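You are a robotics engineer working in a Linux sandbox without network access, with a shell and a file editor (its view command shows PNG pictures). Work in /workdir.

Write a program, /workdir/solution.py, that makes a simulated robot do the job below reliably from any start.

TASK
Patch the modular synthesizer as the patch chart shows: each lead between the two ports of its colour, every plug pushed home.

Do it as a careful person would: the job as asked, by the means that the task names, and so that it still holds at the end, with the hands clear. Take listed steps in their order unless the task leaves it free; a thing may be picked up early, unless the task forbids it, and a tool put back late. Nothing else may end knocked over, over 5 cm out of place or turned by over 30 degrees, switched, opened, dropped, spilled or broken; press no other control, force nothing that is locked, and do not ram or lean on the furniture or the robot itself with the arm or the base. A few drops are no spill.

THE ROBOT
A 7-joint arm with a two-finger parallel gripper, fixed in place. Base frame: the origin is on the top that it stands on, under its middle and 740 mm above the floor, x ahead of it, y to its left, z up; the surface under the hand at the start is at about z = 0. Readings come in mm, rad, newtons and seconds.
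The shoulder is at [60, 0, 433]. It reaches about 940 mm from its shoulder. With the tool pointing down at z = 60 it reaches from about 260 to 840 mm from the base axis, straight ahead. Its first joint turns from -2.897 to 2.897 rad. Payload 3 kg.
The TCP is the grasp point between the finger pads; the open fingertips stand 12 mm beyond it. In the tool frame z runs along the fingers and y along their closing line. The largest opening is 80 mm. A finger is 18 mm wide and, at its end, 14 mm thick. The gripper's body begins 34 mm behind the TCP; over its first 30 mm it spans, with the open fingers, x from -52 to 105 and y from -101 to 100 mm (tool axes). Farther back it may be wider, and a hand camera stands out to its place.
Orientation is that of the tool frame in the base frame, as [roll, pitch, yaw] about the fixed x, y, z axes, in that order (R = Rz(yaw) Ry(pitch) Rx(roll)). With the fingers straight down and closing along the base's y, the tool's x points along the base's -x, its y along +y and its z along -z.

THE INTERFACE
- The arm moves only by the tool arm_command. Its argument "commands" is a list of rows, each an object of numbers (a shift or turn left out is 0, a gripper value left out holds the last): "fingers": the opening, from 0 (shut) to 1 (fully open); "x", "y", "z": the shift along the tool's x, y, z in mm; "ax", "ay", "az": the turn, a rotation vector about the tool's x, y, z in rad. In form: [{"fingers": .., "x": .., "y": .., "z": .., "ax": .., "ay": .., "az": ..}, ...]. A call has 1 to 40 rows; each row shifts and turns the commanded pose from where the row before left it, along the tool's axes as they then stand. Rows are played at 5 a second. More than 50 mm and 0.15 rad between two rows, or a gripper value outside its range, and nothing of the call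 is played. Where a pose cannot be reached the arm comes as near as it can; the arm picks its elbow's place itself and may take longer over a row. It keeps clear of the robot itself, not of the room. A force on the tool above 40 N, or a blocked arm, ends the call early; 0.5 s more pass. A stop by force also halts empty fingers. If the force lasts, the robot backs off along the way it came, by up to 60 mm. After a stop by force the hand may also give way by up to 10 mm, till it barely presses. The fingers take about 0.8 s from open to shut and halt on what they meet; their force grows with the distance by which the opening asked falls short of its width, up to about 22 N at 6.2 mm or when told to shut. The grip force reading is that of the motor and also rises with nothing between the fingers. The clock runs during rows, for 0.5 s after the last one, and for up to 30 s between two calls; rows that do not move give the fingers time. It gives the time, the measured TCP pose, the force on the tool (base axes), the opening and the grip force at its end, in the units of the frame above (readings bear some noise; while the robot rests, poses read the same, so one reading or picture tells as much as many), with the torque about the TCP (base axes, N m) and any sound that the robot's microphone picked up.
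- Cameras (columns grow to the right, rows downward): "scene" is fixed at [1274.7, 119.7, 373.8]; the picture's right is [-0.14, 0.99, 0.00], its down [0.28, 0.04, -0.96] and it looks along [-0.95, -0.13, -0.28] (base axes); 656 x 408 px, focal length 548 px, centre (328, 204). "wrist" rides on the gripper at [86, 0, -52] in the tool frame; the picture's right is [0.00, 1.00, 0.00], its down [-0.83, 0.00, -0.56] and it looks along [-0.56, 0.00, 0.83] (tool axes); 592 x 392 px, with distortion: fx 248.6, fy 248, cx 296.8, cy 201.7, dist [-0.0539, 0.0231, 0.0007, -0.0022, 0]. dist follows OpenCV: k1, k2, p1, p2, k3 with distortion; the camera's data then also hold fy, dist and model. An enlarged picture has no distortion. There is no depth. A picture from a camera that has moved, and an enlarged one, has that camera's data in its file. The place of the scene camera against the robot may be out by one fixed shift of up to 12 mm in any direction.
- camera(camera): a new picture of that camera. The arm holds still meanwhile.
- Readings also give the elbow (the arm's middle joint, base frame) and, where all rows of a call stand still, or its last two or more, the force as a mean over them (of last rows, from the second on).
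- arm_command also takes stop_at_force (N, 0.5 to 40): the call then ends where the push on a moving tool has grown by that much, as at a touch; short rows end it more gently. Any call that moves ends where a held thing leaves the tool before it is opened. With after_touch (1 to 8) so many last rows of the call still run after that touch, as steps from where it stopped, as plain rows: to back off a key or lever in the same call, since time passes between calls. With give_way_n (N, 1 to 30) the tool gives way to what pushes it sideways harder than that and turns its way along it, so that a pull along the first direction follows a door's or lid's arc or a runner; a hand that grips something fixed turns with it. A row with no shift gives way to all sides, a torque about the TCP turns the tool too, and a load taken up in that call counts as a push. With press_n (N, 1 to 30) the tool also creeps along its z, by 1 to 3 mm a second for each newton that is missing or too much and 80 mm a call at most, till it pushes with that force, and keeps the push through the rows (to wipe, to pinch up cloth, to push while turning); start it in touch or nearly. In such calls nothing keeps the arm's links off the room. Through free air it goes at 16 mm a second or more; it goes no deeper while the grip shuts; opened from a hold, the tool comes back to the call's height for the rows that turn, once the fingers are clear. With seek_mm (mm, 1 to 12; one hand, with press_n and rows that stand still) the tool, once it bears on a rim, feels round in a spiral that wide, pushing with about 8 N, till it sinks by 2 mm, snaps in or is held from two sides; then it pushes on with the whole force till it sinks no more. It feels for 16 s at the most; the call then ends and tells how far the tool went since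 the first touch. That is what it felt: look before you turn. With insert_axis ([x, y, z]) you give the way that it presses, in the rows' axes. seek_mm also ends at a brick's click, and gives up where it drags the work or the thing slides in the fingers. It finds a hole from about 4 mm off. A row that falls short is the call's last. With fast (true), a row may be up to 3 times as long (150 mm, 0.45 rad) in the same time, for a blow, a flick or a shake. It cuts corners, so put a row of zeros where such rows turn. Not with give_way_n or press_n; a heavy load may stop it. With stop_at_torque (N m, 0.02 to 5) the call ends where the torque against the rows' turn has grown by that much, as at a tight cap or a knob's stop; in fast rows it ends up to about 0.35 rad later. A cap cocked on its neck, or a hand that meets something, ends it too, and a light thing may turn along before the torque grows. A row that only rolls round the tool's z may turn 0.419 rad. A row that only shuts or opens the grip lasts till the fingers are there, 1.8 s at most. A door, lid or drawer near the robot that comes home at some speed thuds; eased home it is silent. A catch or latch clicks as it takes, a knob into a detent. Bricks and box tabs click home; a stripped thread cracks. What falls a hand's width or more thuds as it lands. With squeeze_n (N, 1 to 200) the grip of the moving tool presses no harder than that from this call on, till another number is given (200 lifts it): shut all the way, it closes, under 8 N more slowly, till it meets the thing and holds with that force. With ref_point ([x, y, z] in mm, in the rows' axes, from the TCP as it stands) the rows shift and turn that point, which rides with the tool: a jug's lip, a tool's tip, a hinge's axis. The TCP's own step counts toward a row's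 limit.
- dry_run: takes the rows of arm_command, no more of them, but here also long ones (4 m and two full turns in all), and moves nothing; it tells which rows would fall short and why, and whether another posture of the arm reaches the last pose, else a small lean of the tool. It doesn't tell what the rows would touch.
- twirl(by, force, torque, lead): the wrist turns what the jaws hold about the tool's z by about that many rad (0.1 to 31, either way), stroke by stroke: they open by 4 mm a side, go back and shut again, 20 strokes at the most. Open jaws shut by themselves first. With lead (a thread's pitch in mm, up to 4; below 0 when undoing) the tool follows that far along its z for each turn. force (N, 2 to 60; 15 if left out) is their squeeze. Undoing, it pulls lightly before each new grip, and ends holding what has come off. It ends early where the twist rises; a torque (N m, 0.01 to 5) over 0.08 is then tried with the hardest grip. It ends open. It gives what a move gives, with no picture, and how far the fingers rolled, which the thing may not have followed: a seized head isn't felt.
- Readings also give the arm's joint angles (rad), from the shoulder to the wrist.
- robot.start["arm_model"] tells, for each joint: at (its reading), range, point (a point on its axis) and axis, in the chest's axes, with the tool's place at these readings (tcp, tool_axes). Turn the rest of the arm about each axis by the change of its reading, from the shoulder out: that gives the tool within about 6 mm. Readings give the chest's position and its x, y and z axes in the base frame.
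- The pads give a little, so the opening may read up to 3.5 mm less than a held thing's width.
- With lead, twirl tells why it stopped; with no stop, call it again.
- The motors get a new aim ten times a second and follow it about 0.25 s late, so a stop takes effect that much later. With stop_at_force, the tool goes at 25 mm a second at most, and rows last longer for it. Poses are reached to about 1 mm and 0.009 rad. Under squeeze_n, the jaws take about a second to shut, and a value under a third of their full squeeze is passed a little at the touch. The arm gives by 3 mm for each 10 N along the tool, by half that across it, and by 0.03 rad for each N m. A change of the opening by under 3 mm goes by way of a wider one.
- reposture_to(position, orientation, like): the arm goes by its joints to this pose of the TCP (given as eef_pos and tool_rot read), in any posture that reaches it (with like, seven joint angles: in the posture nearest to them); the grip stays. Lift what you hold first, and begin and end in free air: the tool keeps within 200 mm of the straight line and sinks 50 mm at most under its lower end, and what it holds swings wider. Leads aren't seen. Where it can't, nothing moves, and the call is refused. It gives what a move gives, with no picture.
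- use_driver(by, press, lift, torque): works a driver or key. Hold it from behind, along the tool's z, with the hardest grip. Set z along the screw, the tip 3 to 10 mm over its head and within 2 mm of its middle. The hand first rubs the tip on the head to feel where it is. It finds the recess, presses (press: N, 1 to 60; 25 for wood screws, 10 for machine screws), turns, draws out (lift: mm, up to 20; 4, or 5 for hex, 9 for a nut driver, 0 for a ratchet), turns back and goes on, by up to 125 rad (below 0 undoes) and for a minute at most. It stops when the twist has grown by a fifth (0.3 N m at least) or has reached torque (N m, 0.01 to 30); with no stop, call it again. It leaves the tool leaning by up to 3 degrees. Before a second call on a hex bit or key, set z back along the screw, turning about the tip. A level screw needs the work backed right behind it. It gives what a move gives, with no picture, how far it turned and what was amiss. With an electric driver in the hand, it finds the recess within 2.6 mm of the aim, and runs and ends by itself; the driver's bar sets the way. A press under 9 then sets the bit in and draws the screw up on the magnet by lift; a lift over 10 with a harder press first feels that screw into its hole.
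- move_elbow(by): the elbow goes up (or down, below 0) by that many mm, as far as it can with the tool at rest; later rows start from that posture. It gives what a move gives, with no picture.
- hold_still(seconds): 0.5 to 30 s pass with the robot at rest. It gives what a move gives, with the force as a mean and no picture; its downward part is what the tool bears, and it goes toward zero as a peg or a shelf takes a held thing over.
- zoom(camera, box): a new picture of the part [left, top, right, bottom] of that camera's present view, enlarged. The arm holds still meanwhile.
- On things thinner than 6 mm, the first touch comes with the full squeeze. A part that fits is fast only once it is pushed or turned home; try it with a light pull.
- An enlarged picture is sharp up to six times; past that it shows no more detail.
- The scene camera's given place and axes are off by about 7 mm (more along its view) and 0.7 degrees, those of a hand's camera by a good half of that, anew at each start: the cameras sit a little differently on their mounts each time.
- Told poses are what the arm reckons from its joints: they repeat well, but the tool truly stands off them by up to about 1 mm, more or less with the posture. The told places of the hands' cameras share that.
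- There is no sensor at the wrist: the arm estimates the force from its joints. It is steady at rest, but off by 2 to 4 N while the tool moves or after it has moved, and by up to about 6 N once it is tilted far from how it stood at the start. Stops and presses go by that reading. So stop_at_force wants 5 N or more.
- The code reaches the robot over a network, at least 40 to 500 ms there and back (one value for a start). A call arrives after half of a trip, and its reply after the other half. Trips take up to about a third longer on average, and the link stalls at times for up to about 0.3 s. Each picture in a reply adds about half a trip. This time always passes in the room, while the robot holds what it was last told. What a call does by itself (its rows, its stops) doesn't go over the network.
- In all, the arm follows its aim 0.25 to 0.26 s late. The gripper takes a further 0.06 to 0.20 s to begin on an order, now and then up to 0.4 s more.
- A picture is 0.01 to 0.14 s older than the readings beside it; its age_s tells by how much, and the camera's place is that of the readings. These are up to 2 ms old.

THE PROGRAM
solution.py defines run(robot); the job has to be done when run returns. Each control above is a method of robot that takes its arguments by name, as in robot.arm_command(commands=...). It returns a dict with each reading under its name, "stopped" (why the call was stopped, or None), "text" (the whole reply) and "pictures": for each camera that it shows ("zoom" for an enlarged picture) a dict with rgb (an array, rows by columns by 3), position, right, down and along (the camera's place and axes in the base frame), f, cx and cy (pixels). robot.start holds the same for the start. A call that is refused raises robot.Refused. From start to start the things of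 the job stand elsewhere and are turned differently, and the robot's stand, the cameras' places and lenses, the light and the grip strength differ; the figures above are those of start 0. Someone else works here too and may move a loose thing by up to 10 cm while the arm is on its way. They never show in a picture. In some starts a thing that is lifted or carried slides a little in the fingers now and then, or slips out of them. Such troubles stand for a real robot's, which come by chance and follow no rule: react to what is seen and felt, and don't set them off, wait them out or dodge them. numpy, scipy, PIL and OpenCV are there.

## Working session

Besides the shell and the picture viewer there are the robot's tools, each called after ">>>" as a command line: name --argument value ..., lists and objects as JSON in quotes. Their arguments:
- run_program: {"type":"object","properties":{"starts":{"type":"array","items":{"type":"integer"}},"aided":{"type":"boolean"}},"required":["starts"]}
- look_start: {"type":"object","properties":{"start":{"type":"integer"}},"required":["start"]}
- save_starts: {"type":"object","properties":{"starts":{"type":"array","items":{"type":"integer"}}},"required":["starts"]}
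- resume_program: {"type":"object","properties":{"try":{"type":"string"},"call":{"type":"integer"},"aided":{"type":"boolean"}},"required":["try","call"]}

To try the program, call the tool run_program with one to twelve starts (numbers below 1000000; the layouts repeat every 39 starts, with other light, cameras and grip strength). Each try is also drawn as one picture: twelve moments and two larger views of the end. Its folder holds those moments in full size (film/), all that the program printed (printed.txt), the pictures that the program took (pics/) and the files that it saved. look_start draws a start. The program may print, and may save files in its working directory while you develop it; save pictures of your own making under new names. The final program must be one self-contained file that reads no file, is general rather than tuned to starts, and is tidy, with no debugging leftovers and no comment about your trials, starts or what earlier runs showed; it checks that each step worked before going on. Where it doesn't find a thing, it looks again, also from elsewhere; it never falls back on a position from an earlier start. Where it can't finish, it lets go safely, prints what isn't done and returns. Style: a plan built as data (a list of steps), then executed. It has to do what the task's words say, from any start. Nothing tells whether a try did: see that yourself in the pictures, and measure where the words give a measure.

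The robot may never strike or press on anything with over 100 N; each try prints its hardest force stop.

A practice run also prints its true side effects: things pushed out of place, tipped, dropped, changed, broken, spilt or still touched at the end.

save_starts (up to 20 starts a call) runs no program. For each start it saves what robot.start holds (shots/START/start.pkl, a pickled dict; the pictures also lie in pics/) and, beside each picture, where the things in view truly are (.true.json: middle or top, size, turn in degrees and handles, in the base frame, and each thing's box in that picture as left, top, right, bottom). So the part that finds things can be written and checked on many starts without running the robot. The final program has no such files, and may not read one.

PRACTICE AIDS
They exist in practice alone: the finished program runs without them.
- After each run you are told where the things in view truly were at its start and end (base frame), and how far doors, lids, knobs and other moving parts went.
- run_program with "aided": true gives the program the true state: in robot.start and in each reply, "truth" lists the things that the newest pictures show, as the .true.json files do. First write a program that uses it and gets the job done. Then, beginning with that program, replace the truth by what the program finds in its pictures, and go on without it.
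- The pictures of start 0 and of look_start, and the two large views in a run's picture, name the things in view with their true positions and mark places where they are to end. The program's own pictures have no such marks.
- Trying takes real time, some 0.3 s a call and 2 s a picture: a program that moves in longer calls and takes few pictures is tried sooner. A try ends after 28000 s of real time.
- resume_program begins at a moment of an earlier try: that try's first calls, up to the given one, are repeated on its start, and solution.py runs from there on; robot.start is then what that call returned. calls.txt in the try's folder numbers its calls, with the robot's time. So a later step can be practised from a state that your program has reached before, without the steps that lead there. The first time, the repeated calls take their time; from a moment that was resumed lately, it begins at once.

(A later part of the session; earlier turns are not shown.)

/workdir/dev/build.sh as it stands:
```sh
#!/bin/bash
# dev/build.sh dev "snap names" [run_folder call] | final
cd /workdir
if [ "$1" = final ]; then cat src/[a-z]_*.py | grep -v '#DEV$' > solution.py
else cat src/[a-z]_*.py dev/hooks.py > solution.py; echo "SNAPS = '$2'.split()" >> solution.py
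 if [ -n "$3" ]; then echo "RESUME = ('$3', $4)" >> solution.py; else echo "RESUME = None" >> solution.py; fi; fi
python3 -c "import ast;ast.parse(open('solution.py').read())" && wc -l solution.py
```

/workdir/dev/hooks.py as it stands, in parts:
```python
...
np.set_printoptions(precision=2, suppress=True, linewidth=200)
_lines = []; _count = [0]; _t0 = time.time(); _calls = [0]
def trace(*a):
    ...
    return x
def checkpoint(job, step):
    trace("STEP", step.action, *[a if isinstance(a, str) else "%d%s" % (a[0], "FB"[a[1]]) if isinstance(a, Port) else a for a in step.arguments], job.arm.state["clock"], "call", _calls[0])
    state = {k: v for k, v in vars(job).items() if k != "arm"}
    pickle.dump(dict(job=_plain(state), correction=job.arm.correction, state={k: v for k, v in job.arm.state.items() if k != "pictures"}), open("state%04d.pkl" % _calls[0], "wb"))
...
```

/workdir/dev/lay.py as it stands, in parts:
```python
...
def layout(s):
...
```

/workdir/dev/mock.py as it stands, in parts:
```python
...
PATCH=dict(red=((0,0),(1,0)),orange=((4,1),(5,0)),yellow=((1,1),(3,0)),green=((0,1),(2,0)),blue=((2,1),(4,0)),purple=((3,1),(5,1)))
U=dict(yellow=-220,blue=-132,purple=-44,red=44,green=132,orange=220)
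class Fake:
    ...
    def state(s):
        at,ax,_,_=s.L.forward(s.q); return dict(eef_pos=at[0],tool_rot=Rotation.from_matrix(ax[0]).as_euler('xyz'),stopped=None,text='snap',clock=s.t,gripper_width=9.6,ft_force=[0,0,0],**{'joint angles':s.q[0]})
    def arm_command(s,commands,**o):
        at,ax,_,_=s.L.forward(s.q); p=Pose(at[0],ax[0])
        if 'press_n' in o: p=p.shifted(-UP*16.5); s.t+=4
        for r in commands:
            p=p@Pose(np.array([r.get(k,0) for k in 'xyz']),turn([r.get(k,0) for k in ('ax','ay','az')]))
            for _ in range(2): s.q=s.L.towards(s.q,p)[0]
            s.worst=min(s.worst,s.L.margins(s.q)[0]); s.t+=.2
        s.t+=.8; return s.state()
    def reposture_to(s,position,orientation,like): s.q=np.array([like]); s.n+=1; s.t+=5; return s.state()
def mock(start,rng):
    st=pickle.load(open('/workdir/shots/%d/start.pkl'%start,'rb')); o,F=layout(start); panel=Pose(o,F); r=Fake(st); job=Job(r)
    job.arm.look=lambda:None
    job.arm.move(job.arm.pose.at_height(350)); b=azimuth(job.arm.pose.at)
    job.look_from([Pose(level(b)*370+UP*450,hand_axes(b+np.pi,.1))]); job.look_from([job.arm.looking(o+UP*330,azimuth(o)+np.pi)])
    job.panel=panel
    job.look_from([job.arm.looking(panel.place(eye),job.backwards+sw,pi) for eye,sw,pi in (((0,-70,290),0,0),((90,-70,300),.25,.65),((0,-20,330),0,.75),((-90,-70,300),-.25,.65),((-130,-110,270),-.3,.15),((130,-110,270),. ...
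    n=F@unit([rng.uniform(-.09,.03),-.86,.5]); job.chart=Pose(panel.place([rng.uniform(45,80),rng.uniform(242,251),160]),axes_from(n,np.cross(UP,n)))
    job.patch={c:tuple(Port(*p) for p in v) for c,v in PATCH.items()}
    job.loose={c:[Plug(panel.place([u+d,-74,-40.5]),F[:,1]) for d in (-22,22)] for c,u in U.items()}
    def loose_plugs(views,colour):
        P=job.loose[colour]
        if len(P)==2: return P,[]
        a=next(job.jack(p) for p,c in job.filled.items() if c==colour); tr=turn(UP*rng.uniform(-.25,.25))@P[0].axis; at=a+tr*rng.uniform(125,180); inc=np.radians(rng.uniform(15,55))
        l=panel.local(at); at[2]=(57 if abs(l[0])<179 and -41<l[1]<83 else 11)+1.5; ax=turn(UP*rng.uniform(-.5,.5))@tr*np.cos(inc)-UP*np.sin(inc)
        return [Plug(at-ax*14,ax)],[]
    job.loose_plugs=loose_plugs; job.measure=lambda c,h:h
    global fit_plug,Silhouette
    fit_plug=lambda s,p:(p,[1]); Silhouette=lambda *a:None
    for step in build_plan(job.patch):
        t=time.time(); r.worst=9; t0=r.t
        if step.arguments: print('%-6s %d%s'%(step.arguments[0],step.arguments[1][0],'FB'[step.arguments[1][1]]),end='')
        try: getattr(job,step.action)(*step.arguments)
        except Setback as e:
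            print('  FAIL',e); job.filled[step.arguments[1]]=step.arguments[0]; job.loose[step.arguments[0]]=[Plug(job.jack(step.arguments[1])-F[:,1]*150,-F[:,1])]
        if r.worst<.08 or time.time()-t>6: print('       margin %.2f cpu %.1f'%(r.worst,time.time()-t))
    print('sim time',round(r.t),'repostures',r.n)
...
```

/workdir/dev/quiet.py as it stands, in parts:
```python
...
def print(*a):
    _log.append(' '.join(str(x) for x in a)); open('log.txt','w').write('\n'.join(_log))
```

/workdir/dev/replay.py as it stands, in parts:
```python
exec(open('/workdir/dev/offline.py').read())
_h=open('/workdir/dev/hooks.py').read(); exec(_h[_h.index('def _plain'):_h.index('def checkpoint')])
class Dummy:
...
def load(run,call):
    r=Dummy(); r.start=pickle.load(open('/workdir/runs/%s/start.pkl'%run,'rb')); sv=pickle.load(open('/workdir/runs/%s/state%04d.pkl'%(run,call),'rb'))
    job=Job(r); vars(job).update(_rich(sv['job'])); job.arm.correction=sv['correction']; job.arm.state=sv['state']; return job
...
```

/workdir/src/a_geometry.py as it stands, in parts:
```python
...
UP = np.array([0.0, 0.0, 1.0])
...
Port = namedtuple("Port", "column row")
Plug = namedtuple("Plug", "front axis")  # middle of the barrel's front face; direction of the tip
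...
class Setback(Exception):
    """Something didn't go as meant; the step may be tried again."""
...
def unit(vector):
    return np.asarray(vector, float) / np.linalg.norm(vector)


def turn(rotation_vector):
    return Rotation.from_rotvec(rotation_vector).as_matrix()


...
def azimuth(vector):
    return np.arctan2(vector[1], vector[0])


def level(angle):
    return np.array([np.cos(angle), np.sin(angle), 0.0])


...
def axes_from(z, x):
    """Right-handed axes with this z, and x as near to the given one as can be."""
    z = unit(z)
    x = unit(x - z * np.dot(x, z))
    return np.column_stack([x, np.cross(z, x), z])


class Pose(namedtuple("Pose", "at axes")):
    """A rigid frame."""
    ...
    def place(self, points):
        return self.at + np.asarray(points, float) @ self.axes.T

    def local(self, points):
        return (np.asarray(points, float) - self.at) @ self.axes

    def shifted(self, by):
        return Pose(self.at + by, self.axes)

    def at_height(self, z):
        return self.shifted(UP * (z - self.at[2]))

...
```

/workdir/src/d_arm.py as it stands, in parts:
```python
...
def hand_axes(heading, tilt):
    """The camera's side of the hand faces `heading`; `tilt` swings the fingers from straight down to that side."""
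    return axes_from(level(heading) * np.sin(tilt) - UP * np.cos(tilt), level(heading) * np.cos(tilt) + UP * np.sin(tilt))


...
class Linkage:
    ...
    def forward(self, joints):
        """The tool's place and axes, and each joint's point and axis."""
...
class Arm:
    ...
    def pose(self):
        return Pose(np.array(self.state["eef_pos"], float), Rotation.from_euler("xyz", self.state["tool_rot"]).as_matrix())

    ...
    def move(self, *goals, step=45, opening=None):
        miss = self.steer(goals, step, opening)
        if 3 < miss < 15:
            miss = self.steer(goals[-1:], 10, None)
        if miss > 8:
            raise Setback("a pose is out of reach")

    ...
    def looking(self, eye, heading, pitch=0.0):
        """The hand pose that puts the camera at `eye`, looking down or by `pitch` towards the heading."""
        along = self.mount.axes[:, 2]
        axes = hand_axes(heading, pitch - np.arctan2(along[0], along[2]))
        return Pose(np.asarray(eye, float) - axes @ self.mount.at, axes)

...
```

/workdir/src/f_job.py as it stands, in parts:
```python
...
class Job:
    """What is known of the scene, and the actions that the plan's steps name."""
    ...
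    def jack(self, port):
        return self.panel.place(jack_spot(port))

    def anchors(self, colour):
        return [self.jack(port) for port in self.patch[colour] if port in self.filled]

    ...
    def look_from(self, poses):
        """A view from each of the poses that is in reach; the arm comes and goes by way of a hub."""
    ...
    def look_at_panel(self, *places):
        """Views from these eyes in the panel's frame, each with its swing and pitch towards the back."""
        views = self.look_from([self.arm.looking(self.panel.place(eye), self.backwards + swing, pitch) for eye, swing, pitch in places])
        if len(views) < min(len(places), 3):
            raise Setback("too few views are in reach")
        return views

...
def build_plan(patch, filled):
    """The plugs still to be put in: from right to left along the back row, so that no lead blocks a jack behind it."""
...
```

```bash
cd /workdir; python3 - <<'E'
s=open('dev/mock.py').read()
head=s[:s.index('def mock(')]
body='''def bez(P,n=45):
    t=np.linspace(0,1,n)[:,None]; return (1-t)**3*P[0]+3*t*(1-t)**2*P[1]+3*t*t*(1-t)*P[2]+t**3*P[3]
def mock(start,rng):
    st=pickle.load(open('/workdir/shots/%d/start.pkl'%start,'rb')); o,F=layout(start); panel=Pose(o,F); r=Fake(st); job=Job(r)
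    job.arm.look=lambda:None
    job.arm.move(job.arm.pose.at_height(350)); b=azimuth(job.arm.pose.at)
    job.look_from([Pose(level(b)*370+UP*450,hand_axes(b+np.pi,.1))]); job.look_from([job.arm.looking(o+UP*330,azimuth(o)+np.pi)])
    job.panel=panel
    n1=len(job.look_at_panel(((90, -70, 300), 0.25, 0.65), ((0, -20, 330), 0, 0.75), ((-90, -70, 300), -0.25, 0.65)))
    n2=len(job.look_at_panel(((-130, -110, 270), -0.3, 0.15), ((0, -160, 290), 0, 0.15), ((130, -110, 270), 0.3, 0.15), ((0, -60, 290), 0, 0)))
    if n1+n2<7: print('survey views',n1,n2)
    n=F@unit([rng.uniform(-.09,.03),-.86,.5]); job.chart=Pose(panel.place([rng.uniform(45,80),rng.uniform(242,251),160]),axes_from(n,np.cross(UP,n)))
    job.patch={c:tuple(Port(*p) for p in v) for c,v in PATCH.items()}
    job.whereabouts={c:panel.place([u,-140,-42]) for c,u in U.items()}
    loose={}; shapes={}
    def note_cables(views):
        for c,u in U.items():
            a=job.anchors(c)
            if (c,len(a)) not in shapes:
                if not a:
                    loose[c]=[Plug(panel.place([u+d,-74,-40.5]),F[:,1]) for d in (-22,22)]
                    shapes[c,0]=panel.place(bez(np.array([[u-22,-76,-42],[u-28,-275,-44],[u+28,-275,-44],[u+22,-76,-42]]),60))
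                elif len(a)==1:
                    tr=turn(UP*rng.uniform(-.25,.25))@unit((job.whereabouts[c]-a[0])*[1,1,0]); at=a[0]+tr*rng.uniform(125,175); inc=np.radians(rng.uniform(22,42))
                    l=panel.local(at); at[2]=(57 if abs(l[0])<179 and -41<l[1]<83 else 11)+1.5; ax=turn(UP*rng.uniform(-.5,.5))@tr*np.cos(inc)-UP*np.sin(inc)
                    loose[c]=[Plug(at-ax*14,ax)]; shapes[c,1]=bez(np.array([at-ax*14,at-ax*130,a[0]+UP*190+np.cross(UP,tr)*rng.uniform(-70,70),a[0]]))
                else:
                    f=F[:,1]*rng.uniform(-50,70); shapes[c,2]=bez(np.array([a[0],a[0]+UP*150+f,a[1]+UP*150+f,a[1]]))
            job.cables[c]=shapes[c,len(a)]
        if len(views)<3: print('views',len(views))
        return {c:[c] for c in U}
    job.note_cables=note_cables; job.measure=lambda c,h:h; job.note_port=lambda *a:None
    def pick(colour,route,s): job.arm.move(*route.descent[1:])
    job.pick=pick
    def shift(c,spot): raise Setback('shift '+c)
    job.shift_cable=shift
    global find_plugs
    find_plugs=lambda s,w:loose[s[0]]
    for step in build_plan(job.patch,job.filled):
        t=time.time(); r.worst=9; t0=r.t
        if step.arguments: print('%-6s %d%s'%(step.arguments[0],step.arguments[1][0],'FB'[step.arguments[1][1]]),end='')
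        try: getattr(job,step.action)(*step.arguments)
        except Setback as e:
            print('  FAIL',e); job.filled[step.arguments[1]]=step.arguments[0]; job.whereabouts[step.arguments[0]]=job.jack(step.arguments[1])-F[:,1]*150
        if r.worst<.08 or time.time()-t>12: print('       margin %.2f cpu %.1f'%(r.worst,time.time()-t))
    print('sim time',round(r.t),'repostures',r.n)
if __name__=='__main__':
    for s in sys.argv[1:]:
        print('== start',s); mock(int(s),np.random.default_rng(int(s)))
'''
head=head.replace("def arm_command(s,commands,**o):\n        at,ax,_,_=s.L.forward(s.q); p=Pose(at[0],ax[0])\n        if 'press_n' in o: p=p.shifted(-UP*16.5); s.t+=4","def arm_command(s,commands,**o):\n        at,ax,_,_=s.L.forward(s.q); p=Pose(at[0],ax[0])\n        if 'press_n' in o: p=p.shifted(-UP*16.5); s.t+=4")
open('dev/mock.py','w').write(head+body)
E
(timeout 550 python3 dev/mock.py 6 0 > /tmp/mk1.txt 2>&1 &) ; timeout 550 python3 dev/mock.py 10 13 > /tmp/mk2.txt 2>&1; sleep 5; cat /tmp/mk1.txt /tmp/mk2.txt | cut -c1-170
```

```text
== start 10
purple 5B    route slant 43 skew 0 lean 140 cost 4.2 grip 1.8 n 144 via [  67. -220.   74.] [  9. -29.  28.]
purple 3B    route slant 48 skew 12 lean -170 cost 4.1 grip 2.5 n 66 via [ 15. -84.  50.] [  5. -30.  28.]
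orange 4B    route slant 43 skew 0 lean 140 cost 10.7 grip 1.8 n 246 via [  67. -220.   74.] [  9. -29.  28.]
orange 5F    route slant 54 skew 12 lean -170 cost 4.4 grip 2.3 n 387 via [ 15. -84.  50.] [  5. -30.  28.]
blue   2B    route slant 43 skew 0 lean 140 cost 5.2 grip 1.8 n 113 via [  67. -220.   74.] [  9. -29.  28.]
blue   4F    route slant 54 skew -12 lean 170 cost 4.2 grip 3.2 n 105 via [-15. -84.  50.] [ -5. -30.  28.]
yellow 1B    route slant 43 skew 0 lean 140 cost 7.3 grip 1.8 n 120 via [  67. -220.   74.] [  9. -29.  28.]
yellow 3F    route slant 54 skew -0 lean -180 cost 2.8 grip 1.4 n 50 via [  0. -85.  50.] [ -0. -30.  28.]
green  0B    route slant 43 skew 0 lean 30 cost 8.5 grip 1.8 n 312 via [  57. -143.   74.] [ 11. -28.  28.]
green  2F    route slant 48 skew -12 lean -180 cost 2.0 grip 0.8 n 26 via [  0. -85.  50.] [  0. -30.  28.]
red    0F    route slant 48 skew 0 lean 170 cost 10.7 grip 1.9 n 213 via [ 168. -157.   74.] [ 22. -20.  28.]
red    1F    route slant -84 skew 12 lean -180 cost 7.0 grip 5.3 n 20 via [  0. -85.  50.] [  0. -30.  28.]
sim time 533 repostures 15
== start 13
purple 5B    route slant 43 skew -0 lean 40 cost 3.9 grip 1.8 n 83 via [ -35. -163.   74.] [ -6. -29.  28.]
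purple 3B    route slant -62 skew 12 lean -180 cost 4.5 grip 2.5 n 298 via [ -0. -85.  50.] [ -0. -30.  28.]
orange 4B    route slant 40 skew -12 lean 140 cost 11.7 grip 3.7 n 80 via [  67. -220.   74.] [  9. -29.  28.]
orange 5F    route slant -84 skew -0 lean 170 cost 7.5 grip 4.2 n 198 via [-15. -84.  50.] [ -5. -30.  28.]
blue   2B    route slant 40 skew -0 lean 40 cost 5.0 grip 2.9 n 113 via [ -35. -163.   74.] [ -6. -29.  28.]
blue   4F    route slant -62 skew -0 lean -180 cost 3.2 grip 2.2 n 69 via [ -0. -85.  50.] [ -0. -30.  28.]
yellow 1B    route slant 43 skew -0 lean 40 cost 4.7 grip 1.8 n 103 via [ -35. -163.   74.] [ -6. -29.  28.]
yellow 3F    route slant -62 skew 0 lean -180 cost 2.9 grip 1.7 n 299 via [ -0. -85.  50.] [ -0. -30.  28.]
green  0B    route slant 43 skew -0 lean 20 cost 3.5 grip 1.8 n 94 via [ -19. -153.   74.] [ -4. -30.  28.]
green  2F    route slant -62 skew -0 lean -180 cost 4.1 grip 2.5 n 167 via [ -0. -85.  50.] [ -0. -30.  28.]
red    0F    route slant 43 skew -0 lean 70 cost 6.5 grip 1.8 n 229 via [  51. -159.   74.] [  9. -29.  28.]
red    1F    route slant -62 skew -12 lean -180 cost 4.8 grip 2.5 n 117 via [ -0. -85.  50.] [ -0. -30.  28.]
sim time 516 repostures 13
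```

```bash
cd /workdir; sleep 20; cat /tmp/mk1.txt | cut -c1-170; python3 - <<'E'
s=open('/workdir/dev/hooks.py').read()
s=s.replace('''def checkpoint(job, step):
''','''_steps = []
def checkpoint(job, step):
    _steps.append(step)
    if job.arm.state["clock"] > LIMIT or _steps.count(step) > MOST: raise RuntimeError("dev limit")
''').replace("_lines = [];","LIMIT, MOST = 1300, 4\n_lines = [];")
open('/workdir/dev/hooks.py','w').write(s)
E
dev/build.sh dev "done setback"
```

```text
== start 6
purple 5B    route slant 43 skew 0 lean 140 cost 4.7 grip 1.8 n 128 via [  67. -220.   74.] [  9. -29.  28.]
purple 3B    route slant 36 skew 21 lean -170 cost 7.5 grip 4.1 n 670 via [ 15. -84.  50.] [  5. -30.  28.]
       margin 0.22 cpu 15.6
orange 4B    route slant 43 skew 0 lean 140 cost 10.5 grip 1.8 n 150 via [  67. -220.   74.] [  9. -29.  28.]
orange 5F    route slant -84 skew 0 lean -180 cost 4.2 grip 2.2 n 140 via [ -0. -85.  50.] [ -0. -30.  28.]
blue   2B    route slant 43 skew 0 lean 40 cost 3.6 grip 1.8 n 54 via [ -35. -163.   74.] [ -6. -29.  28.]
blue   4F    route slant -62 skew 0 lean -170 cost 3.1 grip 2.0 n 38 via [ 15. -84.  50.] [  5. -30.  28.]
yellow 1B    route slant 43 skew 0 lean 40 cost 4.1 grip 1.8 n 73 via [ -35. -163.   74.] [ -6. -29.  28.]
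yellow 3F    route slant -62 skew 0 lean -180 cost 3.1 grip 2.0 n 115 via [ -0. -85.  50.] [ -0. -30.  28.]
green  0B    route slant 43 skew 0 lean 30 cost 3.3 grip 1.8 n 67 via [ -27. -157.   74.] [ -5. -30.  28.]
green  2F    route slant -72 skew 12 lean -180 cost 3.9 grip 2.4 n 117 via [  0. -85.  50.] [ -0. -30.  28.]
red    0F    route slant 43 skew 0 lean 80 cost 5.3 grip 1.8 n 204 via [  48. -168.   74.] [  8. -29.  28.]
red    1F    route slant -54 skew 0 lean -180 cost 4.0 grip 2.2 n 164 via [  0. -85.  50.] [ -0. -30.  28.]
sim time 509 repostures 11
== start 0
purple 5B    route slant 43 skew 0 lean -50 cost 6.0 grip 1.8 n 228 via [ -38. -145.   74.] [ -8. -29.  28.]
purple 3B    route slant 54 skew 0 lean 150 cost 3.2 grip 0.6 n 182 via [-43. -74.  50.] [-15. -26.  28.]
orange 4B    route slant 43 skew -12 lean 40 cost 11.8 grip 2.5 n 172 via [ -35. -163.   74.] [ -6. -29.  28.]
orange 5F    route slant -62 skew -12 lean -180 cost 7.0 grip 4.0 n 545 via [  0. -85.  50.] [  0. -30.  28.]
blue   2B    route slant 40 skew 0 lean 40 cost 5.1 grip 2.9 n 107 via [ -35. -163.   74.] [ -6. -29.  28.]
blue   4F    route slant -72 skew -0 lean -180 cost 3.4 grip 2.0 n 312 via [  0. -85.  50.] [  0. -30.  28.]
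yellow 1B    route slant 43 skew 0 lean 90 cost 4.7 grip 1.8 n 126 via [ -55. -205.   74.] [ -8. -29.  28.]
yellow 3F    route slant -72 skew -12 lean -180 cost 3.6 grip 2.4 n 453 via [  0. -85.  50.] [  0. -30.  28.]
green  0B    route slant 43 skew 0 lean 30 cost 4.3 grip 1.8 n 140 via [ -28. -157.   74.] [ -5. -30.  28.]
green  2F    route slant -62 skew -12 lean -180 cost 3.8 grip 2.4 n 349 via [  0. -85.  50.] [  0. -30.  28.]
red    0F    route slant 43 skew 0 lean 90 cost 5.9 grip 1.8 n 262 via [  48. -178.   74.] [  8. -29.  28.]
red    1F    route slant -72 skew -0 lean -170 cost 3.8 grip 2.4 n 130 via [ 15. -84.  50.] [  5. -30.  28.]
sim time 505 repostures 9
1544 solution.py
```

>>> run_program --starts '[0,6,10,13,2,4]'

```text
start 0: the program ran to its end; ended at 126 s after 73 calls; force stops 0; side effects: none; picture: runs/018_start0/film.png
truly, at the start (base frame, mm): red patch lead middle [451.0, 52.0, 14.0]; red plug middle [473.0, -29.0, 17.0], turned 180.0 degrees; red plug middle [429.0, -29.0, 17.0], turned -180.0 degrees; yellow patch lead middle [715.0, 51.0, 14.0]; yellow plug middle [737.0, -29.0, 17.0], turned 180.0 degrees; yellow plug middle [693.0, -29.0, 17.0], turned -180.0 degrees; green patch lead middle [363.0, 52.0, 14.0]; green plug middle [385.0, -29.0, 17.0], turned 180.0 degrees; green plug middle [341.0, -29.0, 17.0], turned -180.0 degrees; blue patch lead middle [627.0, 51.0, 14.0]; blue plug middle [649.0, -29.0, 17.0], turned 180.0 degrees; blue plug middle [605.0, -29.0, 17.0], turned -180.0 degrees; orange patch lead middle [275.0, 51.0, 14.0]; orange plug middle [297.0, -29.0, 17.0], turned 180.0 degrees; orange plug middle [253.0, -29.0, 17.0], turned -180.0 degrees; purple patch lead middle [539.0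, 51.0, 14.0]
truly, at the end (base frame, mm): red patch lead middle [451.0, 52.0, 14.0]; red plug middle [473.0, -29.0, 17.0], turned 180.0 degrees; red plug middle [429.0, -29.0, 17.0], turned -180.0 degrees; yellow patch lead middle [715.0, 51.0, 14.0]; yellow plug middle [737.0, -29.0, 17.0], turned 180.0 degrees; yellow plug middle [693.0, -29.0, 17.0], turned -180.0 degrees; green patch lead middle [363.0, 52.0, 14.0]; green plug middle [385.0, -29.0, 17.0], turned 180.0 degrees; green plug middle [341.0, -29.0, 17.0], turned -180.0 degrees; blue patch lead middle [627.0, 51.0, 14.0]; blue plug middle [649.0, -29.0, 17.0], turned 180.0 degrees; blue plug middle [605.0, -29.0, 17.0], turned -180.0 degrees; orange patch lead middle [275.0, 51.0, 14.0]; orange plug middle [297.0, -29.0, 17.0], turned 180.0 degrees; orange plug middle [253.0, -29.0, 17.0], turned -180.0 degrees; purple patch lead middle [327.0, -65.0, 88.0]
plug_in: the fingers missed the purple plug's barrel

start 6: the program ran to its end; ended at 167 s after 105 calls; force stops 0; side effects: none; picture: runs/018_start6/film.png
truly, at the start (base frame, mm): red patch lead middle [450.0, 164.0, 14.0]; red plug middle [471.0, 82.0, 17.0], turned 179.0 degrees; red plug middle [427.0, 83.0, 17.0], turned 179.0 degrees; yellow patch lead middle [714.0, 158.0, 14.0]; yellow plug middle [734.0, 77.0, 17.0], turned 179.0 degrees; yellow plug middle [691.0, 78.0, 17.0], turned 179.0 degrees; green patch lead middle [363.0, 165.0, 14.0]; green plug middle [383.0, 84.0, 17.0], turned 179.0 degrees; green plug middle [339.0, 85.0, 17.0], turned 179.0 degrees; blue patch lead middle [626.0, 160.0, 14.0]; blue plug middle [647.0, 79.0, 17.0], turned 179.0 degrees; blue plug middle [603.0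, 80.0, 17.0], turned 179.0 degrees; orange patch lead middle [274.0, 166.0, 14.0]; orange plug middle [295.0, 86.0, 17.0], turned 179.0 degrees; orange plug middle [251.0, 86.0, 17.0], turned 179.0 degrees; purple patch lead middle [538.0, 161.0, 14.0]
truly, at the end (base frame, mm): red patch lead middle [450.0, 164.0, 14.0]; red plug middle [471.0, 82.0, 17.0], turned 179.0 degrees; red plug middle [427.0, 83.0, 17.0], turned 179.0 degrees; yellow patch lead middle [714.0, 158.0, 14.0]; yellow plug middle [735.0, 77.0, 17.0], turned 179.0 degrees; yellow plug middle [691.0, 78.0, 17.0], turned 179.0 degrees; green patch lead middle [363.0, 165.0, 14.0]; green plug middle [383.0, 84.0, 17.0], turned 179.0 degrees; green plug middle [339.0, 85.0, 17.0], turned 179.0 degrees; blue patch lead middle [626.0, 160.0, 14.0]; blue plug middle [647.0, 79.0, 17.0], turned 179.0 degrees; blue plug middle [603.0, 80.0, 17.0], turned 179.0 degrees; orange patch lead middle [274.0, 166.0, 14.0]; orange plug middle [295.0, 85.0, 17.0], turned 179.0 degrees; orange plug middle [251.0, 86.0, 17.0], turned 179.0 degrees; purple patch lead middle [313.0, -26.0, 67.0]
plug_in: no purple plug lay where it could be taken
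plug_in: no purple plug lay where it could be taken
plug_in: no purple plug lay where it could be taken
plug_in: no purple plug lay where it could be taken

start 10: the program ran to its end; ended at 604 s after 292 calls; force stops 0; side effects: none; picture: runs/018_start10/film.png
truly, at the start (base frame, mm): red patch lead middle [544.0, -55.0, 14.0]; red plug middle [522.0, 26.0, 17.0], turned 0.0 degrees; red plug middle [566.0, 26.0, 17.0], turned 0.0 degrees; yellow patch lead middle [280.0, -54.0, 14.0]; yellow plug middle [258.0, 26.0, 17.0], turned 0.0 degrees; yellow plug middle [302.0, 26.0, 17.0], turned 0.0 degrees; green patch lead middle [632.0, -55.0, 14.0]; green plug middle [610.0, 26.0, 17.0], turned 0.0 degrees; green plug middle [654.0, 26.0, 17.0], turned 0.0 degrees; blue patch lead middle [368.0, -55.0, 14.0]; blue plug middle [346.0, 26.0, 17.0], turned 0.0 degrees; blue plug middle [390.0, 26.0, 17.0], turned 0.0 degrees; orange patch lead middle [720.0, -55.0, 14.0]; orange plug middle [698.0, 26.0, 17.0], turned 0.0 degrees; orange plug middle [742.0, 25.0, 17.0], turned 0.0 degrees; purple patch lead middle [456.0, -55.0, 14.0]
truly, at the end (base frame, mm): red patch lead middle [544.0, -55.0, 14.0]; red plug middle [521.0, 26.0, 16.0], turned -1.0 degrees; red plug middle [566.0, 26.0, 17.0], turned 0.0 degrees; yellow patch lead middle [476.0, 97.0, 91.0]; yellow plug middle [423.0, 129.0, 63.0], turned -68.0 degrees; yellow plug middle [477.0, 12.0, 28.0], turned -80.0 degrees; green patch lead middle [632.0, -55.0, 14.0]; green plug middle [611.0, 26.0, 17.0], turned 0.0 degrees; green plug middle [654.0, 26.0, 17.0], turned 0.0 degrees; blue patch lead middle [539.0, 114.0, 139.0]; blue plug middle [584.0, 79.0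, 68.0], turned 164.0 degrees; blue plug middle [476.0, 123.0, 68.0], turned 27.0 degrees; orange patch lead middle [584.0, 69.0, 107.0]; orange plug middle [586.0, 117.0, 69.0], turned -92.0 degrees; orange plug middle [639.0, 76.0, 68.0], turned 166.0 degrees; purple patch lead middle [481.0, 70.0, 70.0]
plug_in: no purple plug lay where it could be taken
plug_in: no yellow plug lay where it could be taken
plug_in: the yellow plug slipped out of the fingers

start 13: the program ran to its end; ended at 328 s after 170 calls; force stops 0; side effects: none; picture: runs/018_start13/film.png
truly, at the start (base frame, mm): red patch lead middle [211.0, 433.0, 14.0]; red plug middle [285.0, 393.0, 17.0], turned -134.0 degrees; red plug middle [254.0, 361.0, 17.0], turned -134.0 degrees; yellow patch lead middle [395.0, 623.0, 14.0]; yellow plug middle [468.0, 583.0, 17.0], turned -134.0 degrees; yellow plug middle [437.0, 551.0, 17.0], turned -134.0 degrees; green patch lead middle [150.0, 370.0, 14.0]; green plug middle [223.0, 329.0, 17.0], turned -134.0 degrees; green plug middle [193.0, 298.0, 17.0], turned -134.0 degrees; blue patch lead middle [334.0, 560.0, 14.0]; blue plug middle [407.0, 519.0, 17.0], turned -134.0 degrees; blue plug middle [376.0, 488.0, 17.0], turned -134.0 degrees; orange patch lead middle [89.0, 306.0, 14.0]; orange plug middle [162.0, 266.0, 17.0], turned -134.0 degrees; orange plug middle [132.0, 234.0, 17.0], turned -134.0 degrees; purple patch lead middle [272.0, 496.0, 14.0]
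truly, at the end (base frame, mm): red patch lead middle [211.0, 433.0, 14.0]; red plug middle [285.0, 393.0, 17.0], turned -134.0 degrees; red plug middle [254.0, 361.0, 17.0], turned -134.0 degrees; yellow patch lead middle [395.0, 623.0, 14.0]; yellow plug middle [468.0, 583.0, 17.0], turned -134.0 degrees; yellow plug middle [437.0, 551.0, 17.0], turned -134.0 degrees; green patch lead middle [148.0, 368.0, 14.0]; green plug middle [223.0, 329.0, 16.0], turned -133.0 degrees; green plug middle [193.0, 298.0, 17.0], turned -133.0 degrees; blue patch lead middle [334.0, 560.0, 14.0]; blue plug middle [407.0, 519.0, 17.0], turned -134.0 degrees; blue plug middle [376.0, 488.0, 17.0], turned -134.0 degrees; orange patch lead middle [153.0, 507.0, 15.0]; orange plug middle [201.0, 444.0, 20.0], turned -166.0 degrees; orange plug middle [132.0, 424.0, 18.0], turned -175.0 degrees; purple patch lead middle [292.0, 289.0, 131.0]
plug_in: a move was stopped (stopped in row 6: the arm was blocked (forearm on something outside); the commanded pose is now the measured one)

start 2: the program ran to its end; ended at 199 s after 122 calls; force stops 0; side effects: none; picture: runs/018_start2/film.png
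truly, at the start (base frame, mm): red patch lead middle [454.0, 108.0, 14.0]; red plug middle [476.0, 27.0, 17.0], turned 180.0 degrees; red plug middle [432.0, 27.0, 17.0], turned 180.0 degrees; yellow patch lead middle [718.0, 107.0, 14.0]; yellow plug middle [740.0, 26.0, 17.0], turned 180.0 degrees; yellow plug middle [696.0, 26.0, 17.0], turned 180.0 degrees; green patch lead middle [366.0, 107.0, 14.0]; green plug middle [388.0, 27.0, 17.0], turned 180.0 degrees; green plug middle [344.0, 27.0, 17.0], turned 180.0 degrees; blue patch lead middle [630.0, 107.0, 14.0]; blue plug middle [652.0, 26.0, 17.0], turned 180.0 degrees; blue plug middle [608.0, 27.0, 17.0], turned 180.0 degrees; orange patch lead middle [278.0, 107.0, 14.0]; orange plug middle [300.0, 27.0, 17.0], turned 180.0 degrees; orange plug middle [256.0, 27.0, 17.0], turned 180.0 degrees; purple patch lead middle [542.0, 107.0, 14.0]
truly, at the end (base frame, mm): red patch lead middle [454.0, 108.0, 14.0]; red plug middle [476.0, 27.0, 16.0], turned 180.0 degrees; red plug middle [432.0, 27.0, 17.0], turned 180.0 degrees; yellow patch lead middle [718.0, 107.0, 14.0]; yellow plug middle [740.0, 26.0, 17.0], turned 180.0 degrees; yellow plug middle [696.0, 26.0, 17.0], turned -180.0 degrees; green patch lead middle [366.0, 107.0, 14.0]; green plug middle [388.0, 27.0, 17.0], turned 180.0 degrees; green plug middle [344.0, 27.0, 17.0], turned -180.0 degrees; blue patch lead middle [630.0, 107.0, 14.0]; blue plug middle [652.0, 26.0, 17.0], turned 180.0 degrees; blue plug middle [608.0, 26.0, 17.0], turned 180.0 degrees; orange patch lead middle [278.0, 107.0, 14.0]; orange plug middle [300.0, 27.0, 17.0], turned 180.0 degrees; orange plug middle [256.0, 27.0, 17.0], turned -180.0 degrees; purple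 patch lead middle [482.0, 80.0, 20.0]
plug_in: no purple plug lay where it could be taken
plug_in: a pose is out of reach

start 4: the program ran to its end; ended at 317 s after 129 calls; force stops 0; side effects: none; picture: runs/018_start4/film.png
truly, at the start (base frame, mm): red patch lead middle [547.0, -68.0, 14.0]; red plug middle [527.0, 13.0, 17.0], turned -1.0 degrees; red plug middle [571.0, 12.0, 17.0], turned -1.0 degrees; yellow patch lead middle [283.0, -62.0, 14.0]; yellow plug middle [263.0, 19.0, 17.0], turned -1.0 degrees; yellow plug middle [307.0, 18.0, 17.0], turned -1.0 degrees; green patch lead middle [635.0, -70.0, 14.0]; green plug middle [615.0, 11.0, 17.0], turned -1.0 degrees; green plug middle [659.0, 10.0, 17.0], turned -1.0 degrees; blue patch lead middle [371.0, -64.0, 14.0]; blue plug middle [351.0, 17.0, 17.0], turned -1.0 degrees; blue plug middle [395.0, 16.0, 17.0], turned -1.0 degrees; orange patch lead middle [723.0, -71.0, 14.0]; orange plug middle [703.0, 10.0, 17.0], turned -1.0 degrees; orange plug middle [747.0, 9.0, 17.0], turned -1.0 degrees; purple patch lead middle [459.0, -66.0, 14.0]
truly, at the end (base frame, mm): red patch lead middle [547.0, -68.0, 14.0]; red plug middle [527.0, 13.0, 17.0], turned -1.0 degrees; red plug middle [571.0, 12.0, 17.0], turned -1.0 degrees; yellow patch lead middle [283.0, -62.0, 14.0]; yellow plug middle [263.0, 19.0, 17.0], turned -1.0 degrees; yellow plug middle [307.0, 18.0, 17.0], turned -1.0 degrees; green patch lead middle [635.0, -70.0, 14.0]; green plug middle [615.0, 11.0, 17.0], turned -1.0 degrees; green plug middle [660.0, 10.0, 17.0], turned -1.0 degrees; blue patch lead middle [371.0, -64.0, 14.0]; blue plug middle [351.0, 17.0, 17.0], turned -1.0 degrees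; blue plug middle [395.0, 16.0, 17.0], turned -1.0 degrees; orange patch lead middle [641.0, 22.0, 42.0]; orange plug middle [584.0, -70.0, 17.0], turned 141.0 degrees; orange plug middle [585.0, 110.0, 65.0], turned 37.0 degrees; purple patch lead middle [604.0, 114.0, 94.0]
plug_in: the orange plug slipped out of the fingers
```

```bash
cd /workdir; for s in 0 6 2 13 4 10; do echo "== $s"; tail -n 6 runs/018_start$s/log.txt | cut -c1-200; done
```

```text
== 0
  File "solution.py", line 1504, in _plain
    if isinstance(x, (list, tuple)): return type(x)(_plain(v) for v in x)
                                            ~~~~~~~^^^^^^^^^^^^^^^^^^^^^^
TypeError: Route.__new__() missing 5 required positional arguments: 'side', 'descent', 'lift', 'carry', and 'leaving'

real time 208.988
== 6
  File "solution.py", line 1514, in checkpoint
    if job.arm.state["clock"] > LIMIT or _steps.count(step) > MOST: raise RuntimeError("dev limit")
                                                                    ^^^^^^^^^^^^^^^^^^^^^^^^^^^^^^^
RuntimeError: dev limit

real time 301.391
== 2
  File "solution.py", line 1504, in _plain
    if isinstance(x, (list, tuple)): return type(x)(_plain(v) for v in x)
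                                            ~~~~~~~^^^^^^^^^^^^^^^^^^^^^^
TypeError: Route.__new__() missing 5 required positional arguments: 'side', 'descent', 'lift', 'carry', and 'leaving'

real time 311.055
== 13
  File "solution.py", line 1504, in _plain
    if isinstance(x, (list, tuple)): return type(x)(_plain(v) for v in x)
                                            ~~~~~~~^^^^^^^^^^^^^^^^^^^^^^
TypeError: Route.__new__() missing 5 required positional arguments: 'side', 'descent', 'lift', 'carry', and 'leaving'

real time 500.545
== 4
  File "solution.py", line 1504, in _plain
    if isinstance(x, (list, tuple)): return type(x)(_plain(v) for v in x)
                                            ~~~~~~~^^^^^^^^^^^^^^^^^^^^^^
TypeError: Route.__new__() missing 5 required positional arguments: 'side', 'descent', 'lift', 'carry', and 'leaving'

real time 666.235
== 10
  File "solution.py", line 1504, in _plain
    if isinstance(x, (list, tuple)): return type(x)(_plain(v) for v in x)
                                            ~~~~~~~^^^^^^^^^^^^^^^^^^^^^^
TypeError: Route.__new__() missing 5 required positional arguments: 'side', 'descent', 'lift', 'carry', and 'leaving'

real time 1137.835
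```

```bash
cd /workdir; sed -i 's/if k != "arm"}/if k not in ("arm", "failed")}/' dev/hooks.py; cat > dev/log.sh <<'E'
#!/bin/bash
grep -v '  cand\|  move\|^read\|^adjust\|^match\|  prepare\|^chart\|  reposture\|^\(red\|orange\|yellow\|green\|blue\|purple\) \[\|^ \[\|^  rise\|  withdraw\|^rise.*inf$\|^  File\|^    \|^Traceback\|^$' /workdir/runs/$1/log.txt | sed 's/stopped in row 3: it sank and bears again, or is held from two sides; the commanded pose is now the measured one/SANK/; s/; the commanded pose is now the measured one//; s/the tool went since the first touch//; s/Port(column=\(.\), row=\(.\))/\1,\2/; s/  */ /g; s/STEP plug_in/##/' | awk '/^snap/{printf "[%s%s] ", $2, $3; next}{print}' | cut -c1-${2:-170}
E
for s in 0 6 2 13 4; do echo "== $s"; dev/log.sh 018_start$s 200; done
```

```text
== 0
STEP survey 0.0 call 0
## purple 5B 35.1 call 27
route slant 43 skew -0 lean 40 cost 4.9 grip 2.2 n 131 via [ -35. -163. 74.] [ -6. -29. 28.]
pick purple [-21.95 -73.92 -40.61] [-0. 1. 0.02] refit [0.06 0.03 0.01] [1. 1. 1. 1.] held [ 4.92 0. 21.94]
grip 9.9 [ 0.59 -0.32 -0.28]
held [ 1.95 -0.18 0.86] 0.409 0.585
press 16 4.5 SANK [': [0.1, 0.2, -7.5]', 'heard: snap'] 9.9 [0.6, 0.9, 0.0]
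seek [ 0.41 -0.61 -2.35] True
[1done] ## purple 3B 89.7 call 55
rise purple 5,1 -1.185
route slant -62 skew -12 lean -180 cost 6.3 grip 4.0 n 299 via [ -0. -85. 50.] [ -0. -30. 28.]
pick purple [ 109.08 -137.29 -37.46] [-0.52 -0.6 -0.61] refit [0.03 0.13 0.43] [1. 1. 1. 1.] held [-10.48 0. 17.6 ]
grip 0.0 [-0.7 -0.26 0.07]
SETBACK the fingers missed the purple plug's barrel
[2setback] ## purple 3B 125.8 call 73
TypeError: Route.__new__() missing 5 required positional arguments: 'side', 'descent', 'lift', 'carry', and 'leaving'
real time 208.988
== 6
STEP survey 0.0 call 0
## purple 5B 31.7 call 27
route slant 43 skew -0 lean 140 cost 4.9 grip 1.9 n 120 via [ 67. -220. 74.] [ 9. -29. 28.]
pick purple [-65.95 -74.12 -40.34] [-0.01 1. 0.01] refit [ 0.08 0.01 -0.18] [1. 1. 0.77 1. ] held [ 4.92 0. 21.94]
grip 9.9 [-0.05 -0.31 -0.63]
held [-0.4 -0.3 0. ] 5.811 0.513
press 16 4.5 SANK [': [-0.3, 0.6, -7.6]'] 10.1 [-0.2, -2.2, 1.9]
seek [ 0.42 -1.28 5.66] False
press 23 1 None [': [0.0, -0.2, -1.6]'] 10.1 [-4.6, -0.2, 10.3]
seek [ 0.67 -1.17 3.93] False
press 22 1 SANK [': [-0.4, 0.8, -7.4]', 'heard: snap'] 9.9 [-0.2, -0.2, 1.7]
[1done] ## purple 3B 112.9 call 63
rise purple 5,1 -0.654
route none 20 20
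SETBACK no purple plug lay where it could be taken
[2setback] ## purple 3B 131.2 call 75
rise purple 5,1 -1.09
route none 18 18
SETBACK no purple plug lay where it could be taken
[3setback] ## purple 3B 143.6 call 85
rise purple 5,1 -0.549
route none 11 11
SETBACK no purple plug lay where it could be taken
[4setback] ## purple 3B 155.2 call 95
rise purple 5,1 -0.721
route none 22 22
SETBACK no purple plug lay where it could be taken
[5setback] RuntimeError: dev limit
real time 301.391
== 2
STEP survey 0.0 call 0
## purple 5B 41.6 call 31
route none 0 0
shift purple [ -67.34 -143.55 -32.5 ] [ -0. -115. 0.]
[1setback] SETBACK no purple plug lay where it could be taken
[2setback] ## purple 5B 156.1 call 101
route slant 36 skew 0 lean 50 cost 5.6 grip 3.4 n 129 via [ -42. -170. 74.] [ -7. -29. 28.]
pick purple [ -7.49 -58.89 -41.08] [-0.06 0.99 -0.09] refit [-0.01 -0.07 0.22] [1. 1. 1. 1.] held [ 3.09 0. 22.86]
SETBACK a pose is out of reach
[3setback] ## purple 5B 199.0 call 122
TypeError: Route.__new__() missing 5 required positional arguments: 'side', 'descent', 'lift', 'carry', and 'leaving'
real time 311.055
== 13
STEP survey 0.0 call 0
## purple 5B 39.3 call 27
route slant 40 skew -0 lean 40 cost 4.2 grip 2.7 n 87 via [ -35. -163. 74.] [ -6. -29. 28.]
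pick purple [-22.37 -74.25 -41.03] [-0.01 1. -0.01] refit [-0.03 -0.2 -0.02] [1. 1. 1. 1.] held [ 4.15 0. 22.38]
grip 9.5 [-0.53 0.48 0.5 ]
held [ 2.55 -1.46 0.12] 2.865 0.566
press 16 4.5 SANK [': [0.2, -0.4, -5.8]', 'heard: snap'] 9.5 [1.3, 2.3, -0.2]
seek [ 1.03 0.17 -0.69] True
[1done] ## purple 3B 165.5 call 89
rise purple 5,1 -0.042
rise purple 5,1 -0.193
rise purple 5,1 -0.063
rise purple 5,1 -0.648
route slant 54 skew 0 lean 150 cost 2.9 grip 0.6 n 197 via [-43. -74. 50.] [-15. -26. 28.]
pick purple [ 105.46 -123.64 -37.84] [-0.45 -0.53 -0.72] refit [0.07 0.1 0.19] [0.73 0.88 1. 0.89] held [13.69 0. 15.5 ]
grip 9.7 [0.66 0.21 0.04]
held [-1.6 -0.84 0.4 ] 1.31 0.512
press 16 4.5 SANK [': [0.2, -0.8, -12.4]', 'heard: snap'] 9.7 [-1.2, 4.1, 4.4]
seek [ 0.53 1.5 -0.34] True
[2done] ## orange 4B 274.1 call 140
route slant 43 skew -12 lean 40 cost 10.0 grip 3.3 n 55 via [ -35. -163. 74.] [ -6. -29. 28.]
pick orange [197.95 -74.06 -40.97] [-0. 1. 0.02] refit [-0.02 0.01 0.02] [1. 1. 1. 1.] held [ 4.92 0. 21.94]
grip 9.5 [ 0.12 -0.04 0.7 ]
STOP stopped in row 4: the arm was blocked [235.2 415.1 294.7]
TROUBLE a move was stopped (stopped in row 4: the arm was blocked)
[3setback]  refused [-0.78 0.44 1.97 2.48 -0.53 0.92 -1.51] [ 1.4 -0.24 0.14 2.6 -0.43 1.52 -0.45] it found no way there; nothing moved
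 refused [-0.78 0.44 1.97 2.48 -0.53 0.92 -1.51] [ 1.05 -0.28 0.49 2.6 -0.36 1.48 -0.52] it found no way there; nothing moved
 refused [-0.78 0.44 1.97 2.48 -0.53 0.92 -1.51] [ 1.88 -0.25 -0.33 2.59 -0.5 1.57 -0.37] it found no way there; nothing moved
 refused [-0.78 0.44 1.97 2.48 -0.53 0.92 -1.51] [ 0.77 -0.34 0.77 2.61 -0.29 1.45 -0.6 ] it found no way there; nothing moved
 refused [-0.78 0.44 1.97 2.48 -0.53 0.92 -1.51] [-2.43 0.37 -2.31 2.61 -0.27 1.44 -0.63] it found no way there; nothing moved
STOP stopped in row 6: the arm was blocked (forearm on something outside) [234.7 416.8 275.4]
SETBACK a move was stopped (stopped in row 6: the arm was blocked (forearm on something outside))
[4setback] HEARD ['heard: thud']
STOP stopped in row 3: the arm was blocked [266.9 414.6 344.3]
## orange 4B 328.0 call 170
TypeError: Route.__new__() missing 5 required positional arguments: 'side', 'descent', 'lift', 'carry', and 'leaving'
real time 500.545
== 4
STEP survey 0.0 call 0
## purple 5B 43.0 call 27
route slant 43 skew -0 lean 40 cost 4.4 grip 2.0 n 142 via [ -35. -163. 74.] [ -6. -29. 28.]
pick purple [-22.23 -74.06 -41.62] [-0. 1. -0.01] refit [ 0.04 0.16 -0.8 ] [1. 1. 1. 1.] held [ 4.92 0. 21.94]
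grip 9.5 [-0.26 0.83 0.18]
held [ 0.62 -0.13 -0.46] -1.003 0.553
press 16 4.5 SANK [': [1.6, -1.7, -14.0]', 'heard: snap'] 9.5 [0.9, 1.2, 2.2]
seek [ 2.36 -1.8 -0.82] True
[1done] ## purple 3B 132.7 call 67
rise purple 5,1 -0.259
route slant 54 skew 0 lean 160 cost 1.8 grip 0.6 n 40 via [-29. -80. 50.] [-10. -28. 28.]
pick purple [ 103.33 -128.06 -39.85] [-0.56 -0.49 -0.67] refit [0.86 0.54 1.74] [1. 1. 1. 1.] held [13.69 0. 15.5 ]
grip 10.2 [ 0.24 0.57 -0.36]
held [ 0. 0.72 -0.74] -5.136 0.561
press 16 4.5 SANK [': [1.0, 2.8, -10.6]'] 10.2 [1.2, -1.8, -3.1]
seek [1.48 3.57 2.02] False
press 23 1 SANK [': [0.1, -0.4, -2.8]', 'heard: snap'] 10.2 [0.3, 0.0, -1.8]
seek [ 1.25 3.12 -0.96] True
[2done] ## orange 4B 201.1 call 93
route slant -45 skew 0 lean 20 cost 6.6 grip 4.2 n 227 via [ -19. -153. 74.] [ -4. -30. 28.]
pick orange [245.02 -73.24 -48.12] [ 0.25 0.82 -0.51] refit [-1.4 -0.04 0.07] [0.75 0.59 0.19 0.73] held [-5.42 0. 21.62]
grip 9.9 [-0.32 -0.4 0.43]
held [ 0.1 7.45 -0.74] 6.303 0.42
press 16 4.5 None [': [2.4, 3.8, -1.8]'] 9.5 [-2.2, 0.6, 7.3]
seek [2.34 3.18 4.61] False
press 23 1 None [': [0.8, 0.3, -0.1]'] 9.5 [-0.4, 0.8, 6.8]
seek [3.14 3.37 4.41] False
TROUBLE the orange plug slipped out of the fingers
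[3setback] SETBACK the orange plug slipped out of the fingers
[4setback] ## orange 4B 316.4 call 129
TypeError: Route.__new__() missing 5 required positional arguments: 'side', 'descent', 'lift', 'carry', and 'leaving'
real time 666.235
```

```bash
cd /workdir; dev/log.sh 018_start10 200 | grep -v '^held'
```

```text
STEP survey 0.0 call 0
## purple 5B 39.5 call 27
route slant 43 skew -0 lean 140 cost 4.7 grip 2.1 n 153 via [ 67. -220. 74.] [ 9. -29. 28.]
pick purple [-66.28 -74.17 -41.28] [-0.01 1. -0. ] refit [ 0.06 -0.08 -0.03] [1. 1. 1. 1.] held [ 4.92 0. 21.94]
grip 9.4 [-0.32 -0.76 0.05]
press 16 4.5 SANK [': [-0.1, 0.3, -6.0]', 'heard: snap'] 9.4 [-1.2, 4.6, -0.8]
seek [ 0.75 1.97 -0.77] True
[1done] ## purple 3B 107.1 call 57
rise purple 5,1 0.06
rise purple 5,1 0.046
rise purple 5,1 -0.533
rise purple 5,1 0.06
rise purple 5,1 -0.714
route none 0 0
shift purple [155.61 38.84 59.36] [ 137.5 -115. 0. ]
HEARD ['heard: pop']
[2setback] SETBACK no purple plug lay where it could be taken
[3setback] HEARD ['heard: thud']
## purple 3B 194.3 call 113
route slant 40 skew 12 lean 40 cost 5.8 grip 3.8 n 147 via [ 18. -156. 74.] [ 3. -30. 28.]
pick purple [ 92.82 -112.73 -41.97] [ 0.66 0.68 -0.33] refit [-0.28 0.03 -0.27] [0.95 1. 1. 1. ] held [ 4.67 0. 21.76]
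grip 10.1 [ 0.26 -0.23 -0.16]
press 16 4.5 SANK [': [0.4, 1.0, -6.3]', 'heard: snap'] 9.8 [-1.1, 3.7, 0.6]
seek [ 0.79 0.47 -1.79] True
[4done] ## orange 4B 255.7 call 141
route slant 43 skew 0 lean -90 cost 4.8 grip 1.9 n 120 via [ 55. -205. 74.] [ 8. -29. 28.]
pick orange [197.91 -74.96 -41.29] [ 0.01 1. -0.01] refit [-0.26 -0.02 0.48] [0.93 1. 1. 1. ] held [ 4.92 0. 21.94]
grip 9.4 [-0.17 0.08 0.21]
press 16 4.5 SANK [': [0.1, 2.6, -14.2]', 'heard: snap'] 9.4 [-0.9, -1.7, 1.6]
seek [-0.14 2.61 -1.15] True
[5done] ## orange 5F 318.0 call 169
rise orange 4,1 1.222
route slant 48 skew 0 lean -180 cost 4.3 grip 2.5 n 106 via [ -0. -85. 50.] [ 0. -30. 28.]
pick orange [ 78.54 -98.22 -39.39] [ 0.56 -0.7 -0.45] refit [ 0.01 0.08 -0.05] [1. 0.93 0.79 0.89] held [ 6.17 0. 21.09]
grip 9.4 [-0.11 -0.62 -0.06]
press 16 4.5 SANK [': [0.8, 3.8, -14.1]', 'heard: snap'] 9.4 [-1.0, 0.2, 1.6]
seek [ 0.62 4.13 -0.64] True
[6done] ## blue 2B 370.0 call 192
route slant 43 skew 0 lean 30 cost 6.0 grip 2.2 n 139 via [ 4. -150. 74.] [ 1. -30. 73.]
pick blue [-109.96 -74.31 -40.66] [-0. 1. 0.02] refit [ 0.03 0.01 -0.04] [1. 1. 1. 1.] held [ 4.92 0. 21.94]
grip 9.4 [-0.42 -0.4 -0.08]
press 16 4.5 SANK [': [0.0, -0.4, -5.9]', 'heard: snap'] 9.4 [0.5, 4.5, 0.3]
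seek [ 0.68 0.48 -1.36] True
[7done] ## blue 4F 424.9 call 218
rise blue 2,1 0.306
route slant 48 skew 0 lean -170 cost 3.3 grip 0.1 n 162 via [ 15. -84. 50.] [ 5. -30. 73.]
pick blue [-43.7 -94.88 -36.21] [-0.32 -0.14 -0.94] refit [ 1.04 -0.16 1.73] [1. 0.95 1. 0.71] held [11.48 0. 16.31]
grip 9.8 [-0.29 0.14 -0.28]
press 16 4.5 SANK [': [0.6, 2.3, -13.4]', 'heard: snap'] 10.1 [-0.5, 0.2, 2.6]
seek [ 0.36 2.84 -1.67] True
[8done] ## yellow 1B 477.6 call 243
route none 1 1
SETBACK no yellow plug lay where it could be taken
[9setback] ## yellow 1B 495.1 call 253
route slant 40 skew 12 lean 140 cost 9.6 grip 2.9 n 184 via [ 50. -192. 74.] [ 7. -29. 28.]
pick yellow [-241.48 -74.65 -39.98] [-0.01 1. -0.01] refit [-0.27 0.15 -0.3 ] [1. 1. 0.96 1. ] held [ 4.15 0. 22.38]
grip 9.8 [ 0.17 -0.42 0.75]
press 16 4.5 None [': [-3.7, -2.7, -5.6]'] 9.8 [1.0, 0.3, 4.2]
seek [-4.14 -2.33 7.66] False
press 16 4.5 SANK [': [2.1, 3.5, -14.2]'] 9.8 [-2.6, 2.8, 3.4]
seek [ 2.09 3.82 -5.9 ] False
press 23 1 None [': [-0.7, 0.7, -0.2]'] 9.8 [-2.3, 4.6, 9.5]
seek [ 1.88 4.84 -6.1 ] False
TROUBLE the yellow plug slipped out of the fingers
[10setback] SETBACK the yellow plug slipped out of the fingers
[11setback] ## yellow 1B 603.6 call 292
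TypeError: Route.__new__() missing 5 required positional arguments: 'side', 'descent', 'lift', 'carry', and 'leaving'
real time 1137.835
```

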